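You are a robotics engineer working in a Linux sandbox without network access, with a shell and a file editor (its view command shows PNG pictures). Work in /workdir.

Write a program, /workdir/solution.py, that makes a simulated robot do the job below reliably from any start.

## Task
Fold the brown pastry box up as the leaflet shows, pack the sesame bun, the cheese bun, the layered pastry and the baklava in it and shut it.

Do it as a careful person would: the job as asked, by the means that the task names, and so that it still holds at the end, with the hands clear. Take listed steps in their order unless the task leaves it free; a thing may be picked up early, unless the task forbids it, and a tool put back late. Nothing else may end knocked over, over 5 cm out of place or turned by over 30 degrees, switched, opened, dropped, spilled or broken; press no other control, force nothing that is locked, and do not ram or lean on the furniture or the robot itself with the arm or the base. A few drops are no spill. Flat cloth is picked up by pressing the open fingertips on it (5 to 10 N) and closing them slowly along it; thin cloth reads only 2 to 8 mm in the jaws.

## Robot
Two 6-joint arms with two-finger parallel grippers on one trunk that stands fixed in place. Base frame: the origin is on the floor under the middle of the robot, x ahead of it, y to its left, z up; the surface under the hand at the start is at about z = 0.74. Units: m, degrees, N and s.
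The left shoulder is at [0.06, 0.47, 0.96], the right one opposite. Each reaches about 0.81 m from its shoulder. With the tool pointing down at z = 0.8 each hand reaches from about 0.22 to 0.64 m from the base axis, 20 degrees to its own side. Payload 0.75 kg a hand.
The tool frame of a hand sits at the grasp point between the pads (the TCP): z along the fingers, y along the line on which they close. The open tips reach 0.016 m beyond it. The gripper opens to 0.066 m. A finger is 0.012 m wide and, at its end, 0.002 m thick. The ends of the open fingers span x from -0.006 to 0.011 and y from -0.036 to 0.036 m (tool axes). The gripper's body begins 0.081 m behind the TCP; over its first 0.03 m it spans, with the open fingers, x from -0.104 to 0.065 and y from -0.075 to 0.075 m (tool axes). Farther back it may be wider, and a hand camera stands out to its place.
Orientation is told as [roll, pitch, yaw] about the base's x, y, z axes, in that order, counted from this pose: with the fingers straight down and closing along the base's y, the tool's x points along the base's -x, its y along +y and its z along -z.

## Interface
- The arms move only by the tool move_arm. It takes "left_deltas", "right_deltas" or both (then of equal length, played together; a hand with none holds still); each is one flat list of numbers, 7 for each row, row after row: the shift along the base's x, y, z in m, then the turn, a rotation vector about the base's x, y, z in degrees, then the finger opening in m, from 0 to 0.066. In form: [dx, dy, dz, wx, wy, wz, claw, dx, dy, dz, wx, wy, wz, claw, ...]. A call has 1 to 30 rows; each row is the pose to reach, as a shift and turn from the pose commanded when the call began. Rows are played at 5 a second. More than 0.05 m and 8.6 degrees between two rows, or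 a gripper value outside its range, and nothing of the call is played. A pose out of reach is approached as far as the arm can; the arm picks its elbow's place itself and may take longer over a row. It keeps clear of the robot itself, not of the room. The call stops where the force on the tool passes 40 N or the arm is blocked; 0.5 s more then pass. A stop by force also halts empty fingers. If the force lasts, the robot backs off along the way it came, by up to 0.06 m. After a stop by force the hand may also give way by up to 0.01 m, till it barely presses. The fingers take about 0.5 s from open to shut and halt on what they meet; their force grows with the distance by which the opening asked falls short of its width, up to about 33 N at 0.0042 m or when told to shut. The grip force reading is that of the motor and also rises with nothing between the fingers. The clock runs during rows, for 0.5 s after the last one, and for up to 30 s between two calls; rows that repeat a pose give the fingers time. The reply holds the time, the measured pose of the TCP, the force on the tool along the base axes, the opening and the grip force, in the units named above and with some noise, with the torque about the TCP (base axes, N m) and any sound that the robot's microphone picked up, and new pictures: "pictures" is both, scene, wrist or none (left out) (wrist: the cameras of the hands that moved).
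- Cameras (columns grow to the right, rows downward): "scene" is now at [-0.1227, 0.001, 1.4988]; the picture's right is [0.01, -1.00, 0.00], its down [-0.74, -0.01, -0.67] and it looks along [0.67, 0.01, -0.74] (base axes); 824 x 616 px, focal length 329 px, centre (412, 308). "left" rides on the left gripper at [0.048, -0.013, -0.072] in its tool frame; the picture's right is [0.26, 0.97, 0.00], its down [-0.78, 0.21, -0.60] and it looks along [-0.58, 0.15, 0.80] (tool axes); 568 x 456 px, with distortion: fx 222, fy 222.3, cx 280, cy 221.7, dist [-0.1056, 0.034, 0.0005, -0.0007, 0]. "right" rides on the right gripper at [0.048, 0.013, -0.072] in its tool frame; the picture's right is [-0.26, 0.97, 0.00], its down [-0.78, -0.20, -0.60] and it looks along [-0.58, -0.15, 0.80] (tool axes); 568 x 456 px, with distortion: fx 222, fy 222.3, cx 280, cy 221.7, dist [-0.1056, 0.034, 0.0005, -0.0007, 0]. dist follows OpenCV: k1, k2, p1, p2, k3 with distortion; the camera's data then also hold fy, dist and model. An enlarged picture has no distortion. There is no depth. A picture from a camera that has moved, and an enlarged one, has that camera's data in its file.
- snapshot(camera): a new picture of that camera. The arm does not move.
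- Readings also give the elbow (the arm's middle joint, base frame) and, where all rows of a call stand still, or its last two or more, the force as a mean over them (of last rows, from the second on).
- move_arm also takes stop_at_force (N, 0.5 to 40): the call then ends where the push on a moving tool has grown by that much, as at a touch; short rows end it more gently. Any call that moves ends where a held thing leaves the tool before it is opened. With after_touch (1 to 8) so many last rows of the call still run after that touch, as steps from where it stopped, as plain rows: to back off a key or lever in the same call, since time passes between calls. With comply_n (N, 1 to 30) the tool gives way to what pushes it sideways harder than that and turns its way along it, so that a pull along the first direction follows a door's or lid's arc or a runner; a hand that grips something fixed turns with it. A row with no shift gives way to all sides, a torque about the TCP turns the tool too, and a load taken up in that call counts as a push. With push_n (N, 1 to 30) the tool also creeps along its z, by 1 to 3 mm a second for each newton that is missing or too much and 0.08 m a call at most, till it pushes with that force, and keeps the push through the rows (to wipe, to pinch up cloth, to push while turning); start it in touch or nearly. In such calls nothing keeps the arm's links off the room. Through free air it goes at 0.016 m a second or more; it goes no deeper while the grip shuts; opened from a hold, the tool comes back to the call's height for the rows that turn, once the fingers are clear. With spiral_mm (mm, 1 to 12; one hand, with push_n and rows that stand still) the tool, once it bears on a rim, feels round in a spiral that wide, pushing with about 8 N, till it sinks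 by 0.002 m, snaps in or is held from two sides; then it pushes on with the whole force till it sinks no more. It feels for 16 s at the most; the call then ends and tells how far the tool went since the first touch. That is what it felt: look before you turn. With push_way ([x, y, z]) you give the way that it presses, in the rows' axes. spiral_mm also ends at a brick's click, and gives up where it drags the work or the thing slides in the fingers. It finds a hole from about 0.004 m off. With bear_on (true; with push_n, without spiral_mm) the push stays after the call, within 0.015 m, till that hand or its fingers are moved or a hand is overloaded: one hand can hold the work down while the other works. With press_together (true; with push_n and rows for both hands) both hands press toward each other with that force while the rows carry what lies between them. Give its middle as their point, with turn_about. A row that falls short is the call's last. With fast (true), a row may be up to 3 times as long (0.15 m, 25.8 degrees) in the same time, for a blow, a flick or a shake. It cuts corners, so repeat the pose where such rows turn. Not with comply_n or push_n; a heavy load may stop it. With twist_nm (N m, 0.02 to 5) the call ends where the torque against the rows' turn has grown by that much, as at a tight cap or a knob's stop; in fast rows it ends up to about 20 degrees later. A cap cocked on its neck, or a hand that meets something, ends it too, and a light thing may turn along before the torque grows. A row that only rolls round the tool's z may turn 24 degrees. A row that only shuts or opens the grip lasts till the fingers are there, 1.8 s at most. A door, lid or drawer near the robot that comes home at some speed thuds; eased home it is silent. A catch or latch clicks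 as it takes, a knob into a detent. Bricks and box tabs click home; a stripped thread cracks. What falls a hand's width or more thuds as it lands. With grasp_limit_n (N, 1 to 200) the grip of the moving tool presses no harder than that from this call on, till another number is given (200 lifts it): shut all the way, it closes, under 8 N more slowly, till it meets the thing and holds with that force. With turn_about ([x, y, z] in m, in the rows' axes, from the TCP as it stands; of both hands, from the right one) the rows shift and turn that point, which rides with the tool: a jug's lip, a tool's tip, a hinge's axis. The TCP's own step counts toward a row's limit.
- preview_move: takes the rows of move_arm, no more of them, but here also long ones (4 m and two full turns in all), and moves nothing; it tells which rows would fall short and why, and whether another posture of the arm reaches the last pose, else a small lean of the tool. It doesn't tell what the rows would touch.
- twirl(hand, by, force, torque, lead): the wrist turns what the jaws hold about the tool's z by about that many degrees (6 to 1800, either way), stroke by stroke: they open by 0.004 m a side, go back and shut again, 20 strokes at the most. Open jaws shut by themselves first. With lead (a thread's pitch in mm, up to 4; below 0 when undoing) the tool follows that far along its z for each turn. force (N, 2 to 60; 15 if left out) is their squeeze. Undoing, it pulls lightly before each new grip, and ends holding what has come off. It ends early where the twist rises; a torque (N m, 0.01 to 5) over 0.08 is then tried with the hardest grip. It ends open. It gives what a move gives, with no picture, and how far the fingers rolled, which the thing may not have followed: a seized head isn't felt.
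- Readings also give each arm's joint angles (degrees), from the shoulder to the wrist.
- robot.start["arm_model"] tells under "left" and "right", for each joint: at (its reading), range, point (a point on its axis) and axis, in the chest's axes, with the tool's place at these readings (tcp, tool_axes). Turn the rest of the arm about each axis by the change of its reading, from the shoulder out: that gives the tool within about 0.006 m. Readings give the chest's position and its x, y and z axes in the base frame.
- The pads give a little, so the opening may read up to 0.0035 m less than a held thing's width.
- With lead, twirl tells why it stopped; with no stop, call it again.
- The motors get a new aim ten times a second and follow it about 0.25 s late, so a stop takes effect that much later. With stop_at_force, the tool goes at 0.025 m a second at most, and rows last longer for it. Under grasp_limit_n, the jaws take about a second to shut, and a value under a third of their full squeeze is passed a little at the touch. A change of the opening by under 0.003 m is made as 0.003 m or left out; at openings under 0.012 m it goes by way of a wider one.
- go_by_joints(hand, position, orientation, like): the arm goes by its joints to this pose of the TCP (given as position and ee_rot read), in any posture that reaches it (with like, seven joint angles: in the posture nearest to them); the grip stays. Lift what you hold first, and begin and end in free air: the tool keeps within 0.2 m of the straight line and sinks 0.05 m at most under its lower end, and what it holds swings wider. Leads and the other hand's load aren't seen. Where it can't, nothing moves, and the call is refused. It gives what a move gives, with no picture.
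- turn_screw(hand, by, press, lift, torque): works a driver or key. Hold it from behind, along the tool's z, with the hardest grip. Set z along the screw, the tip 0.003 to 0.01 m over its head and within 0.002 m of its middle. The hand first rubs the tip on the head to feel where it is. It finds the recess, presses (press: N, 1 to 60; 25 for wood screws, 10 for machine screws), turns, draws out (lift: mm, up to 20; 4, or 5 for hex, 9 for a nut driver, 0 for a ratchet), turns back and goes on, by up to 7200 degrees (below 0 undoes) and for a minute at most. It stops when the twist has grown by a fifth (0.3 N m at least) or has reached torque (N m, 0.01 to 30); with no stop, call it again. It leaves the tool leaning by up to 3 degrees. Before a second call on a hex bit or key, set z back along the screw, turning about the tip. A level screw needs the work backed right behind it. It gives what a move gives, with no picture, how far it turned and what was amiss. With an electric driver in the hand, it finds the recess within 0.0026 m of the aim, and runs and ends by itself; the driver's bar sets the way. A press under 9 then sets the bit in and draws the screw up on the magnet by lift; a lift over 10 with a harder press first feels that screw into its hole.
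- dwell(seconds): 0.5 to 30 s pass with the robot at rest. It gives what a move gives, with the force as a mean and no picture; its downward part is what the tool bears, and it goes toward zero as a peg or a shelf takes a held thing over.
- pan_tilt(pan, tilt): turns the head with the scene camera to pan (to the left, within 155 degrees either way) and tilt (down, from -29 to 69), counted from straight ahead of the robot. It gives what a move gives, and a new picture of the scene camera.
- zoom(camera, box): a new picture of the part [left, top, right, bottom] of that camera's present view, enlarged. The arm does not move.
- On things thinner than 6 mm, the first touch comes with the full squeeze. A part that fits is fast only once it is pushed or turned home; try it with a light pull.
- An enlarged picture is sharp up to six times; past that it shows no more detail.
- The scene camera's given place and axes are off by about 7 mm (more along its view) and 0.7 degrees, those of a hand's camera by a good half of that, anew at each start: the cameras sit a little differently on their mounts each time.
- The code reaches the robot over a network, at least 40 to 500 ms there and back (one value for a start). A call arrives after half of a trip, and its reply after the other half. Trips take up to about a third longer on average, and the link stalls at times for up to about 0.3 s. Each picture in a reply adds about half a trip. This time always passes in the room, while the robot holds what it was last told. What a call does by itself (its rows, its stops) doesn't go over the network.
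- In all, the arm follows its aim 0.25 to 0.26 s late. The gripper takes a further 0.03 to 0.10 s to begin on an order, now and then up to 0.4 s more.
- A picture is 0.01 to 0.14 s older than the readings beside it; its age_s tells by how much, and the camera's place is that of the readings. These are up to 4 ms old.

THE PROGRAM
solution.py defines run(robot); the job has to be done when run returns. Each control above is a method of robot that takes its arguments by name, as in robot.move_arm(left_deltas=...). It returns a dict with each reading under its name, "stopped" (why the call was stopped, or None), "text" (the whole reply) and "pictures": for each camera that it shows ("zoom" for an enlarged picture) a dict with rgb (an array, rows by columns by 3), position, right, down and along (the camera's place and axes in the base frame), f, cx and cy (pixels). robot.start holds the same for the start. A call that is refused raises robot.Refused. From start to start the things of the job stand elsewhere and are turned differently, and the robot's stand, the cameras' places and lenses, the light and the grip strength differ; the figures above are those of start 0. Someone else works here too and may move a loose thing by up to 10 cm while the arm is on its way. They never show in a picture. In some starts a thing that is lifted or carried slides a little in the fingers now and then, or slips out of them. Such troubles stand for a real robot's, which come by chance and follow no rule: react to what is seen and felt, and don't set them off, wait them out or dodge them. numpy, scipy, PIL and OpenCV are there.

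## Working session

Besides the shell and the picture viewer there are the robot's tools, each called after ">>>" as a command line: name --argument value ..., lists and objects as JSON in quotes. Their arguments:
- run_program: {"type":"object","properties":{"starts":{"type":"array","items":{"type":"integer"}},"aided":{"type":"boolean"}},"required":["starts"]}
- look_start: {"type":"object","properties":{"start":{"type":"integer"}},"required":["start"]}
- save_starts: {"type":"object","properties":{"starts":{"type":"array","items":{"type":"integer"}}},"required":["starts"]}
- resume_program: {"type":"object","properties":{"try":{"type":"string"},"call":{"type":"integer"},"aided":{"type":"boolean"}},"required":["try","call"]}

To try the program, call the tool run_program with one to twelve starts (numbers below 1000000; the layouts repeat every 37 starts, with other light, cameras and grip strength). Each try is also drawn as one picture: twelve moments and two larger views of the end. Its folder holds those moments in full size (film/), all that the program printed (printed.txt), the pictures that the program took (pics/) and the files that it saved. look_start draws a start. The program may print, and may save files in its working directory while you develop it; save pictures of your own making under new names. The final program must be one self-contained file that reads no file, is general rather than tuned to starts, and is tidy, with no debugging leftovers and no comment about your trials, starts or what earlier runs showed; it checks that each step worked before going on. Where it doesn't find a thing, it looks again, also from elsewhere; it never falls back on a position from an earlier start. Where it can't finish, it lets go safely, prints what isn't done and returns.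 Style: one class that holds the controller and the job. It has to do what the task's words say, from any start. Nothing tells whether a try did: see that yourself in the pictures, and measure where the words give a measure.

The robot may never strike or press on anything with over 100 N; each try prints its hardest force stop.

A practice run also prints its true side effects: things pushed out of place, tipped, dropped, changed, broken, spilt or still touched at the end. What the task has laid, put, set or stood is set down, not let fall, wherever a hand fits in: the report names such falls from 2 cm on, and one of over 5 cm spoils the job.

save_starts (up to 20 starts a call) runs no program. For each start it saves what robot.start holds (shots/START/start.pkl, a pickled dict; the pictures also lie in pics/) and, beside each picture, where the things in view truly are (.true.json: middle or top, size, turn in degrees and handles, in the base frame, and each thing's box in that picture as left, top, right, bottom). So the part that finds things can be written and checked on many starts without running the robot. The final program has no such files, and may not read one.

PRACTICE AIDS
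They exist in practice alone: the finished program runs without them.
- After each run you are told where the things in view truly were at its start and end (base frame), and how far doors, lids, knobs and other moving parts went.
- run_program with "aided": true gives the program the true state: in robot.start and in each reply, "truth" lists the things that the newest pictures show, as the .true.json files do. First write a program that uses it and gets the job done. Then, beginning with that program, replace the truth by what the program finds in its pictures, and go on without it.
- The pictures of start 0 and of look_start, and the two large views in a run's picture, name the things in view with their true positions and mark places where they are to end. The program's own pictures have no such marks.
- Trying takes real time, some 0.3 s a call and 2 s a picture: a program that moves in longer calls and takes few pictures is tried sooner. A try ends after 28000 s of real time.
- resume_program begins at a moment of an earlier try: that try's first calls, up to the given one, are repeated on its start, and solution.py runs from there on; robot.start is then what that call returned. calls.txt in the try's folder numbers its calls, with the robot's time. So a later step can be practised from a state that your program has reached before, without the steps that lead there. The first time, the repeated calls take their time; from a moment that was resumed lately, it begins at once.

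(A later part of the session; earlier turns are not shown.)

View /workdir/m.png

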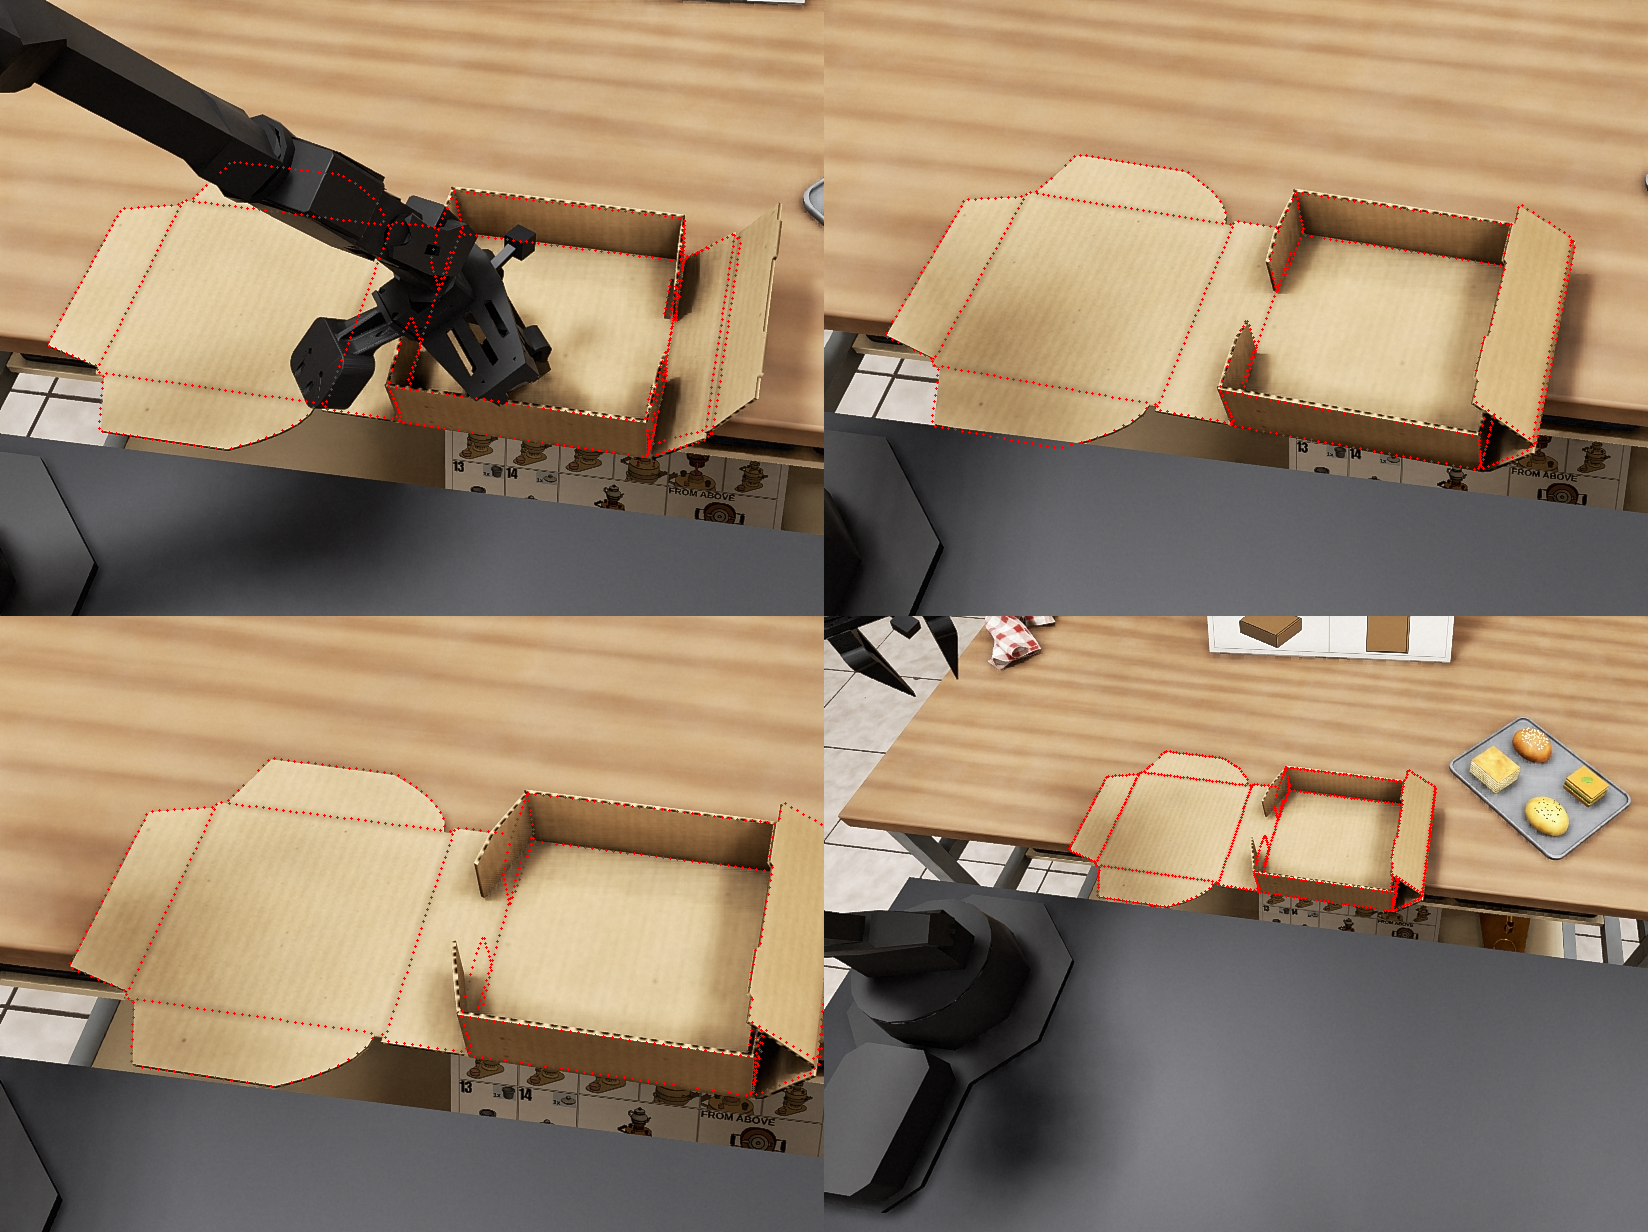

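```bash
cd /workdir && ls && wc -l src/*.py && cat src/a_math.py
```

```text
an1.py
an2.py
cam.py
dry.py
err007.pkl
ex
hm.py
lg.sh
lg2.sh
lg3.sh
lib0.py
lib1.py
m.png
mk.py
mk.sh
mk2.py
mont.py
pics
pv.py
rp.py
runs
shots
solution.py
src
src_old1
st1.py
start0
summ.py
t1.py
t10.py
t11.py
t12.py
t13.py
t14.py
t15.py
t16.py
t17.py
t18.py
t19.py
t2.py
t20.py
t21.py
t22.py
t23.py
t24.py
t25.py
t26.py
t27.py
t28.py
t3.py
t4.py
t5.py
t6.py
t7.py
t8.py
t9.py
vis.py
  513 src/a_math.py
   90 src/b_pastry.py
  424 src/c_ctrl.py
  614 src/d_job.py
   87 src/dev.py
 1728 total
"""Folds the pastry box as its leaflet shows, packs the four pastries and shuts the lid.

The hands and cameras are first calibrated on the flat blank. After that a hinged model of the box is
fitted to the pictures after every step, and all motions are laid out in the box's frame: origin in the
middle of its floor, Y toward the lid, X toward the far side wall. Units are m, N and degrees; only
joint angles are in radians.
"""
import re
from types import SimpleNamespace

import cv2
import numpy as np
from scipy.ndimage import maximum_filter
from scipy.optimize import least_squares, minimize
from scipy.spatial.transform import Rotation

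LEFT, RIGHT, SCENE = "left", "right", "scene"
MIRROR, OTHER = {LEFT: -1, RIGHT: 1}, {LEFT: RIGHT, RIGHT: LEFT}
X, Y, Z = np.eye(3)
NONE = np.zeros(3)
TABLE = 0.74
PLATFORM_X, PLATFORM_Z = 0.18, 0.833      # front edge and top of the plate that carries the arms


# ---------------------------------------------------------------- geometry

def vec(*values):
    return np.array(values, float)


def unit(v):
    return np.asarray(v, float) / np.linalg.norm(v)


def cos_sin(degrees):
    return np.cos(np.radians(degrees)), np.sin(np.radians(degrees))


def turn(rotvec):
    return Rotation.from_rotvec(rotvec, degrees=True).as_matrix()


def turn_between(to, start):
    return Rotation.from_matrix(to @ start.T).as_rotvec(degrees=True)


def about_y(a):
    return np.array([[np.cos(a), 0, np.sin(a)], [0, 1, 0], [-np.sin(a), 0, np.cos(a)]])


def about_z(a):
    return np.array([[np.cos(a), -np.sin(a), 0], [np.sin(a), np.cos(a), 0], [0, 0, 1]])


def tool_axes(along, closing):
    """Tool orientation with the fingers along one direction and closing as nearly as can be along another."""
    z = unit(along)
    y = unit(closing - z * (closing @ z))
    return np.column_stack([np.cross(y, z), y, z])


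def rigid(R, p):
    T = np.eye(4)
    T[:3, :3], T[:3, 3] = R, p
    return T


def nudge(six):
    """Rigid motion given as a shift and a rotation vector."""
    return rigid(turn(six[3:]), six[:3])


def flat_pose(x, y, yaw):
    return rigid(turn(yaw * Z), vec(x, y, TABLE))


def yaw_of(pose):
    return np.degrees(np.arctan2(pose[1, 0], pose[0, 0]))


def place_of(pose):
    return vec(*pose[:2, 3], yaw_of(pose))


def apart(a, b):
    """How far two poses of the box lie apart, a turn counting as at the ends of the blank."""
    x, y, yaw = place_of(np.linalg.inv(a) @ b)
    return max(np.hypot(x, y), np.radians(abs(yaw)) * 0.2)


def apply(T, points):
    return points @ T[:3, :3].T + T[:3, 3]


# ---------------------------------------------------------------- arm model

TOOL_DOWN = np.diag([-1.0, 1.0, -1.0])
UPPER_ARM, FOREARM, WRIST_TO_TCP = vec(0.06, 0, 0.3), 0.3, 0.1997
JOINT_RANGE = np.radians([[-175, 175], [-104, 70], [2, 178], [-175, 175], [-105, 126], [-175, 175]])
JOINT_FRICTION = np.radians([0.25, 0.6, 0.46, 0.14, 0.14, 0.33])    # lag behind the command
FRICTION_PER_SAG = vec(0, 0.18, 0, 0, 0, 0)                         # further lag under load
JOINT_SAG = np.radians([0, 2.95, 1.75, 5.5, 4.5, 0])                # per metre of the hand's lever
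JOINT_STIFFNESS = vec(70, 250, 200, 60, 90, 10)                     # N m per radian
TIP_X, TIP_Z, TIP_HALF_WIDTH, TIP_THICKNESS = 0.003, 0.015, 0.005, 0.002
FULL_GAP = 0.066
CREEP = 1.2                                                         # way of a dragging fingertip per way of the card
HAND_CORNERS = np.array([(x, side * y, -behind) for side in (1, -1) for x, y, behind in (      # from the tip
    (0.033, 0.075, 0.097), (-0.033, 0.075, 0.097), (0.065, 0.022, 0.088), (-0.104, 0.023, 0.105), (-0.104, 0.023, 0.16))])


def shoulder(hand):
    return vec(0.06, -0.47 * MIRROR[hand], 0.96)


def forward(hand, q):
    """TCP position and orientation at the given joint angles."""
    m = MIRROR[hand]
    waist = about_z(m * q[0])
    forearm = waist @ about_y(q[1] + q[2])
    R = forearm @ about_z(m * q[3]) @ about_y(q[4]) @ about_z(m * q[5])
    return shoulder(hand) + waist @ about_y(q[1]) @ UPPER_ARM + forearm[:, 2] * FOREARM + R[:, 2] * WRIST_TO_TCP, R


def inverse(hand, p, R, near=None):
    """Joint angles for a TCP pose, with the wrist as near as can be to a given posture; None if out of reach."""
    m = MIRROR[hand]
    wrist = p - R[:, 2] * WRIST_TO_TCP - shoulder(hand)
    upper, kink = np.linalg.norm(UPPER_ARM), np.arctan2(UPPER_ARM[0], UPPER_ARM[2])
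    if np.linalg.norm(wrist) > upper + FOREARM:
        return None
    waist = np.arctan2(wrist[1], wrist[0])
    elbow = np.arccos((wrist @ wrist - upper ** 2 - FOREARM ** 2) / (2 * upper * FOREARM))
    pitch = np.arctan2(np.hypot(*wrist[:2]), wrist[2])
    pitch -= np.arctan2(FOREARM * np.sin(elbow), upper + FOREARM * np.cos(elbow))
    M = (about_z(waist) @ about_y(pitch + elbow)).T @ R
    q = vec(m * waist, pitch - kink, elbow + kink, m * np.arctan2(M[1, 2], M[0, 2]),
            np.arccos(np.clip(M[2, 2], -1, 1)), m * np.arctan2(M[2, 1], -M[2, 0]))
    if near is None:
        return q
    flipped = q + [0, 0, 0, np.pi, -2 * q[4], np.pi]
    options = [near + (c - near + np.pi) % (2 * np.pi) - np.pi for c in (q, flipped)]
    return min(options, key=lambda c: np.abs(c - near).sum())


def wrist_reach(hand, tip, R):
    return np.linalg.norm(tip - R[:, 2] * (WRIST_TO_TCP + TIP_Z) - shoulder(hand), axis=-1).max()


def clear_of_platform(tip, R):
    corners = tip + HAND_CORNERS @ R.T
    return ((corners[:, 0] > PLATFORM_X + 0.015) | (corners[:, 2] > PLATFORM_Z + 0.02)).all()


def jacobian(hand, q, point):
    """Velocity of a point of the tool for each joint."""
    m = MIRROR[hand]
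    waist = about_z(m * q[0])
    forearm = waist @ about_y(q[1] + q[2])
    p, R = forward(hand, q)
    base, wrist = shoulder(hand), p - R[:, 2] * WRIST_TO_TCP
    axes = [m * Z, waist[:, 1], waist[:, 1], m * forearm[:, 2], (forearm @ about_z(m * q[3]))[:, 1], m * R[:, 2]]
    pivots = [base, base, wrist - forearm[:, 2] * FOREARM, wrist, wrist, wrist]
    return np.cross(axes, p + R @ point - np.array(pivots)).T


def sag(hand, q):
    return -JOINT_SAG * jacobian(hand, q, vec(-0.01, 0, -0.12))[2]


# ---------------------------------------------------------------- box model

CARD = 0.003
SIDE_X, END_Y, EAR_Y, WALL = 0.0865, 0.0915, 0.0884, 0.053
LID_X, LID_START, LID_END = 0.083, 0.1445, 0.319
(FLOOR, FRONT, TOP, INNER, BACK, LID, FLAP), PANEL_COUNT = range(7), 15
SIDE, WING = {1: 7, -1: 8}, {1: 9, -1: 10}
EAR = {(1, -1): 11, (1, 1): 12, (-1, -1): 13, (-1, 1): 14}


def blank_panels():
    """For each panel: its parent, a point on its crease, the way it extends from there and its outline."""
    def mirrored(half):
        return half + [(-x, y) for x, y in half[::-1]]

    panels = {
        FLOOR: (None, (0, 0), (0, 0), mirrored([(SIDE_X, -END_Y), (SIDE_X, END_Y)])),
        FRONT: (FLOOR, (0, -END_Y), (0, -1), mirrored([(0.088, -END_Y), (0.088, -0.1445)])),
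        TOP: (FRONT, (0, -0.1445), (0, -1), mirrored([(0.0845, -0.1445), (0.0845, -0.152)])),
        INNER: (TOP, (0, -0.152), (0, -1), mirrored([(0.0845, -0.152), (0.0815, -0.2035), (0.065, -0.2035),
                                                    (0.0635, -0.2065), (0.0325, -0.2065), (0.031, -0.2035)])),
        BACK: (FLOOR, (0, END_Y), (0, 1), mirrored([(0.087, END_Y), (0.087, LID_START)])),
        LID: (BACK, (0, LID_START), (0, 1), mirrored([(LID_X, LID_START), (LID_X, LID_END)])),
        FLAP: (LID, (0, LID_END), (0, 1), mirrored([(0.0785, LID_END), (0.0665, 0.365)]))}
    side = [(SIDE_X, -EAR_Y), (0.14, -EAR_Y), (0.14, EAR_Y), (SIDE_X, EAR_Y)]
    wing = [(LID_X, 0.1513), (0.091, 0.153), (0.101, 0.16), (0.111, 0.17), (0.12, 0.184), (0.129, 0.201),
            (0.129, 0.2955), (LID_X, 0.313)]
    ear = [(0.0905, EAR_Y), (0.1385, EAR_Y), (0.1385, 0.129), (0.1295, 0.149), (0.0905, 0.149)]
    for e in (1, -1):
        panels[SIDE[e]] = (FLOOR, (e * SIDE_X, 0), (e, 0), [(e * x, y) for x, y in side])
        panels[WING[e]] = (LID, (e * LID_X, 0), (e, 0), [(e * x, y) for x, y in wing])
        for f in (1, -1):
            panels[EAR[e, f]] = (SIDE[e], (0, f * EAR_Y), (0, f), [(e * x, f * y) for x, y in ear])
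    return [panels[i] for i in range(PANEL_COUNT)]


PANELS = blank_panels()
SLOTS = [[(e * x, y) for x, y in ((0.03, -0.0872), (0.0665, -0.0872), (0.0665, -0.0832), (0.03, -0.0832))]
         for e in (1, -1)]
OUTLINES = [(i, panel[3]) for i, panel in enumerate(PANELS)] + [(-1, slot) for slot in SLOTS]
MAP_CORNER, MAP_SCALE = vec(-0.175, -0.25), 2000


def panel_map():
    labels = np.full((1300, 700), -1, np.int16)
    for i, outline in OUTLINES:
        corners = np.round((np.array(outline) - MAP_CORNER) * MAP_SCALE * 16 - 8).astype(np.int32)
        cv2.fillPoly(labels, [corners], i, shift=4)
    return labels


PANEL_MAP = panel_map()


def panel_at(xy):
    """The panel at points of the flat blank, -1 beside it."""
    cell = np.nan_to_num((xy - MAP_CORNER) * MAP_SCALE).astype(int)
    return PANEL_MAP[np.clip(cell[..., 1], 0, 1299), np.clip(cell[..., 0], 0, 699)]


def edge_samples():
    """Points along all cuts and creases of the blank."""
    rows = []
    for i, outline in OUTLINES:
        i, outline = max(i, FLOOR), np.array(outline)
        for a, b in zip(outline, np.roll(outline, -1, 0)):
            count, along = int(np.linalg.norm(b - a) / 0.005), unit(b - a)
            for share in (np.arange(count) + 0.5) / max(count, 1):
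                p, out = a + (b - a) * share, vec(along[1], -along[0])
                out = out if panel_at(p - out * 0.001) == i else -out
                beyond = panel_at(p + out * 0.0007)
                if beyond < 0 or beyond == PANELS[i][0]:
                    rows.append((*p, *along, *out, i, beyond >= 0))
    rows = np.array(rows)
    return SimpleNamespace(at=rows[:, :2], along=rows[:, 2:4], out=rows[:, 4:6], panel=rows[:, 6].astype(int),
                           crease=rows[:, 7] > 0)


EDGES = edge_samples()


def panel_poses(pose, folds):
    """For each panel the motion that takes its place in the flat blank (mid-card) to its present one."""
    poses = [pose @ rigid(np.eye(3), Z * CARD / 2)]
    for (parent, crease, way, _), angle in zip(PANELS[1:], folds[1:]):
        crease, way, (c, s) = vec(*crease, 0), vec(*way, 0), cos_sin(angle)
        R = np.eye(3) + (c - 1) * (np.outer(way, way) + np.outer(Z, Z)) + s * (np.outer(Z, way) - np.outer(way, Z))
        poses.append(poses[parent] @ rigid(R, crease - R @ crease))
    return np.array(poses)


def card_points(pose, folds):
    T = panel_poses(pose, folds)[EDGES.panel]
    return np.einsum("nij,nj->ni", T[:, :3, :2], EDGES.at) + T[:, :3, 3]


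def angles_of(panel, low, high):
    """The states of one crease that a picture has to decide between."""
    return [{panel: angle} for angle in range(low, high + 1, 3)]


def lid_angles(low, high):
    """States of the back wall and the lid, with the lid between two angles to the table."""
    return [{BACK: back, LID: rise - back} for rise in np.arange(low, high, 1.5) for back in range(0, 97, 6)
            if -8 <= rise - back <= max(45, rise - 60) and back >= rise - 96]


def front_angles(fronts, rolled):
    """States of the front wall and of the two creases that are rolled over it."""
    return [{FRONT: front, TOP: top, INNER: inner} for front in fronts for top, inner in rolled]


# ---------------------------------------------------------------- pictures

def make_view(picture):
    """A picture with its camera as the robot tells it, made ready for finding edges."""
    u, _, v = np.linalg.svd(np.array([picture["right"], picture["down"], picture["along"]], float).T)
    told = rigid(u @ v, picture["position"])
    rgb = np.ascontiguousarray(picture["rgb"][..., :3])
    red, blue = rgb[..., 0].astype(int), rgb[..., 2].astype(int)
    black, hidden = (cv2.dilate(cv2.morphologyEx(mask.astype(np.float32), cv2.MORPH_OPEN, np.ones((7, 7))), np.ones((9, 9)))
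                     for mask in (red < 36, (red < 50) | ((red - blue < 18) & (red < 130))))
    lens = picture.get("dist")
    return SimpleNamespace(
        told=told, pose=told, rgb=rgb, black=black, hidden=hidden,
        focal=vec(picture["f"], picture.get("fy") or picture["f"]), centre=vec(picture["cx"], picture["cy"]) - 0.5,
        lens=np.zeros(5) if lens is None else np.array(lens, float),
        log=np.log(cv2.GaussianBlur(rgb.astype(np.float32), (0, 0), 0.8) + 12))


def project(view, points):
    d = (points - view.pose[:3, 3]) @ view.pose[:3, :3]
    depth = np.maximum(d[..., 2], 1e-3)
    x, y = d[..., 0] / depth, d[..., 1] / depth
    r = np.minimum(x * x + y * y, 4.0)
    k1, k2, p1, p2, k3 = view.lens
    radial = 1 + r * (k1 + r * (k2 + r * k3))
    bent = [x * radial + 2 * p1 * x * y + p2 * (r + 2 * x * x), y * radial + p1 * (r + 2 * y * y) + 2 * p2 * x * y]
    return np.stack(bent, -1) * view.focal + view.centre


def sample(image, pixels, outside=0):
    pixels = pixels.astype(np.float32)
    return cv2.remap(image, pixels[..., 0], pixels[..., 1], cv2.INTER_LINEAR,
                     borderMode=cv2.BORDER_CONSTANT, borderValue=outside)


def yellowness(log):
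    return (log[..., 0] + log[..., 1]) / 2 - log[..., 2]


def contrast_of(step):
    """Strength of a step in log colour; a change of hue counts more than one of brightness."""
    grey = step.mean(-1)
    return np.sqrt(grey ** 2 + 4 * ((step - grey[..., None]) ** 2).sum(-1))


def edge_points(view, poses):
    """Both corners of each card edge as the view shows them, and the edge's direction."""
    T = poses[EDGES.panel]
    at, along, out = (np.einsum("nij,nj->ni", T[:, :3, :2], a) for a in (EDGES.at, EDGES.along, EDGES.out))
    at = at + T[:, :3, 3]
    to_eye = view.pose[:3, 3] - at
    face = T[:, :3, 2] * np.sign((T[:, :3, 2] * to_eye).sum(1))[:, None] * CARD / 2
    return at + face, np.where(((out * to_eye).sum(1) > 0)[:, None], at - face, at + face), along


def in_sight(view, poses, points):
    """Which edge points lie before the camera with no other panel in between."""
    eye = view.pose[:3, 3]
    seen = (points - eye) @ view.pose[:3, 2] > 0.02
    for i, T in enumerate(poses):
        a, b = (points - T[:3, 3]) @ T[:3, :3], (eye - T[:3, 3]) @ T[:3, :3]
        share = a[:, 2] / (a[:, 2] - b[2] + 1e-12)
        crossing = a[:, :2] + (b[:2] - a[:, :2]) * np.clip(share, 0, 1)[:, None]
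        seen &= ~((EDGES.panel != i) & (share > 0) & (share < 1) & (np.abs(a[:, 2]) > 0.002) & (panel_at(crossing) == i))
    return seen


def edge_contrast(view, pose, folds, reach):
    """Contrast of the picture at each pixel offset across each visible edge point of the model."""
    poses = panel_poses(pose, folds)
    near, far, along = edge_points(view, poses)
    a, b = project(view, near), project(view, far)
    use = in_sight(view, poses, near) & (~EDGES.crease | (np.abs(folds[EDGES.panel]) > 25))
    index = np.flatnonzero(use & (sample(view.hidden, a[None], 1)[0] < 0.01))
    a, b = a[index], b[index]
    if not len(index):
        return index, a, a, np.zeros((0, 2 * reach + 1))
    tangent = project(view, near[index] + along[index] * 0.002) - a
    length = np.linalg.norm(tangent, axis=1, keepdims=True) + 1e-9
    normal = tangent[:, ::-1] * (1, -1) / length
    tangent *= np.minimum(1, 4 / length)
    contrast = 0
    for corner in (a, b):
        pixels = corner[:, None] + normal[:, None] * np.arange(-reach - 1, reach + 2.0)[:, None]
        strip = np.mean([sample(view.log, pixels + tangent[:, None] * k) for k in (-1, -0.5, 0, 0.5, 1)], 0)
        strength = contrast_of(strip[:, 2:] - strip[:, :-2])
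        contrast = contrast + np.where(sample(view.hidden, pixels, 1)[:, 1:-1] > 0.01, 0, strength) / 2
    return index, a, normal, contrast


def fit_box(views, pose, folds, spread, free=(), fold_spread=20, reaches=(12, 8, 5, 3, 3)):
    """Draws the model onto the edges in the pictures by moving the box and turning the creases in free."""
    free = list(free)
    prior = np.r_[spread, [fold_spread] * len(free)] ** -2.0
    x, information = np.zeros(len(prior)), np.diag(prior)
    hit, panel = np.zeros(0), np.zeros(0, int)

    def state(x):
        turned = folds.copy()
        turned[free] += x[6:]
        return rigid(turn(x[3:6]) @ pose[:3, :3], pose[:3, 3] + x[:3]), turned

    steps = np.r_[[1e-4] * 3, [0.02] * 3, [0.1] * len(free)]
    for reach in reaches:
        varied = [panel_poses(*state(x + step)) for step in np.diag(steps)]
        offsets, found = np.arange(-reach, reach + 1.0), []
        for view in views:
            index, a, normal, contrast = edge_contrast(view, *state(x), reach)
            merit = np.minimum(contrast, 0.3) * np.exp(-0.6 * (offsets / reach) ** 2) + contrast * 1e-3
            best = np.clip(merit.argmax(1), 1, 2 * reach - 1)
            before, peak, after = (contrast[np.arange(len(index)), best + k] for k in (-1, 0, 1))
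            miss = offsets[best] + np.clip((before - after) / np.minimum(before - 2 * peak + after, -1e-6) / 2, -0.5, 0.5)
            slopes = [((project(view, edge_points(view, p)[0][index]) - a) * normal).sum(1) for p in varied]
            found.append((np.array(slopes).T / steps, miss, np.clip((peak - 0.025) / 0.08, 0, 1), EDGES.panel[index]))
        J, miss, trust, panel = (np.concatenate(column) for column in zip(*found))
        change = np.zeros(len(x))
        for slack in (reach, reach / 2, reach / 3, reach / 3):
            weight = 0.25 * trust / (1 + ((miss - J @ change) / max(slack, 1)) ** 2) ** 2
            information = J.T @ (J * weight[:, None]) + np.diag(prior)
            change = np.linalg.solve(information, J.T @ (weight * miss) - prior * x)
        x = x + change
        hit = trust * (np.abs(miss - J @ change) < 1.5)
    fitted_pose, fitted_folds = state(x)
    return SimpleNamespace(pose=fitted_pose, folds=fitted_folds, covariance=np.linalg.inv(information),
                           hits=hit.sum(), quality=hit.sum() / max(len(hit), 20),
                           panel_hits=np.bincount(panel, hit, PANEL_COUNT),
                           panel_points=np.bincount(panel, minlength=PANEL_COUNT))


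def support(views, pose, folds):
    """How many of the model's visible edge points meet an edge in the pictures, beyond those that do by chance."""
    peaks = np.concatenate([edge_contrast(view, pose, folds, 2)[3].max(1, initial=0) for view in views])
    return (np.clip((peaks - 0.025) / 0.08, 0, 1) - 0.4).sum()


def with_angles(folds, angles):
    folds = folds.copy()
    folds[list(angles)] = list(angles.values())
    return folds


def fit_on_table(views, pose, folds, free=(), reaches=(20, 12, 8, 5, 3, 3)):
    fit = fit_box(views, pose, folds, (0.01, 0.01, 1e-4, 0.01, 0.01, 3), free, reaches=reaches)
    fit.pose = flat_pose(*place_of(fit.pose))
    fit.support = support(views, fit.pose, fit.folds)
    return fit


def creases_in(questions):
    return sorted({panel for states in questions for panel in states[0]})


def sure_part(folds, questions):
    """The model without the panels that hang on the creases in question."""
    return with_angles(folds, dict.fromkeys(creases_in(questions), np.nan))


def fit_state(views, pose, folds, questions):
    """Fits the creases from what is expected and from the likeliest answer to each question, and takes the better."""
    likeliest = folds
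    for states in questions:
        likeliest = max((with_angles(likeliest, state) for state in states), key=lambda tried: support(views, pose, tried))
    fits = [fit_on_table(views, pose, start, creases_in(questions), (8, 5, 3, 3)) for start in (folds, likeliest)]
    return max(fits, key=lambda fit: fit.support)


def top_view(view, image, xs, ys, height=0.0):
    """The image as seen from straight above, rows along x and columns along y."""
    x, y = np.meshgrid(xs, ys, indexing="ij")
    return sample(image, project(view, np.stack([x, y, np.full(x.shape, TABLE + height)], -1)))


def edge_maps(view, hidden, middle, span, cell, rating):
    """The table seen from above, rated as an edge of each of 24 directions from the colours to its left and right."""
    xs, ys = (np.arange(-span, span, cell) + x for x in middle[:2])
    seen = cv2.erode(top_view(view, 1 - hidden, xs, ys), np.ones((5, 5))) > 0.5
    sides = [cv2.GaussianBlur(top_view(view, view.log, xs - s * cell, ys + c * cell), (0, 0), 0.7)
             for c, s in zip(*cos_sin(np.arange(0, 360, 15)))]
    edges = [cv2.dilate(edge * seen, np.ones((3, 3))) for edge in rating(np.array(sides), np.roll(sides, 12, 0))]
    return SimpleNamespace(edges=edges, seen=seen, corner=(xs[0], ys[0]), cell=cell, eye=view.pose[:3, 3])


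def edge_votes(maps, points, ways, shifts):
    """For each shift along x and y, how well edge points with their directions meet the edges in the maps."""
    votes = np.zeros((len(shifts), len(shifts)))
    for ray, way in zip(points - maps.eye, ways):
        scale, way = (TABLE - maps.eye[2]) / min(ray[2], -0.01), way - ray * way[2] / min(ray[2], -0.01)
        rows, columns = (np.round((maps.eye[k] + (ray[k] + shifts) * scale - maps.corner[k]) / maps.cell).astype(int)
                         for k in (0, 1))
        edge = maps.edges[round(np.degrees(np.arctan2(way[1], way[0])) / 15) % 24]
        votes += edge.take(rows, 0, mode="clip").take(columns, 1, mode="clip")
    return votes


def card_edge_rating(left, right):
    across = contrast_of(left - right)
    return np.clip((across - np.roll(across, 6, 0)) / 0.08, 0, 1)


def search_box(view, pose, folds, span, yaws):
    """Shifts and turns the model over the table and gives the poses that meet most edges of the picture."""
    maps = edge_maps(view, view.hidden, pose[:3, 3], span + 0.45, 0.003, card_edge_rating)
    maps.edges = [(edge - cv2.blur(edge, (21, 21))) * maps.seen for edge in maps.edges]
    shifts, found = np.arange(-span, span, 0.006), []
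    for yaw in yaws:
        turned = rigid(turn(yaw * Z) @ pose[:3, :3], pose[:3, 3])
        poses = panel_poses(turned, folds)
        points, _, along = edge_points(view, poses)
        use = np.flatnonzero(in_sight(view, poses, points) & (~EDGES.crease | (np.abs(folds[EDGES.panel]) > 25)))[::2]
        votes = edge_votes(maps, points[use], along[use], shifts)
        i, j = np.unravel_index(votes.argmax(), votes.shape)
        found.append((votes[i, j], rigid(turned[:3, :3], turned[:3, 3] + vec(shifts[i], shifts[j], 0))))
    return [place for _, place in sorted(found, key=lambda item: -item[0])[:4]]


def free_room(view):
    """A map of the distance from the grey and white things on the table, below 0 within them."""
    cell = 0.004
    xs, ys = np.arange(PLATFORM_X + 0.06, 0.85, cell), np.arange(-0.5, 0.75, cell)
    yellow, seen = top_view(view, yellowness(view.log), xs, ys), top_view(view, 1 - view.black, xs, ys) > 0.5
    grey = cv2.morphologyEx((seen & (yellow < 0.45 * np.median(yellow[seen]))).astype(np.uint8), cv2.MORPH_OPEN, np.ones((2, 2)))
    taken = np.zeros_like(grey)
    for contour in cv2.findContours(grey, cv2.RETR_EXTERNAL, cv2.CHAIN_APPROX_SIMPLE)[0]:
        hull = cv2.convexHull(contour)
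        if cv2.contourArea(hull) * cell ** 2 > 0.004 and cv2.boundingRect(hull)[2] * cell < 0.7:
            cv2.fillConvexPoly(taken, hull, 1)
    outside, inside = (cv2.distanceTransform(mask, cv2.DIST_L2, 5) for mask in (1 - taken, taken))
    return SimpleNamespace(distance=np.minimum(outside - inside, 25) * np.float32(cell), corner=(ys[0], xs[0]), cell=cell)


def room_at(room, points):
    return sample(room.distance, ((points[:, 1::-1] - room.corner) / room.cell)[None], 1)[0]
```

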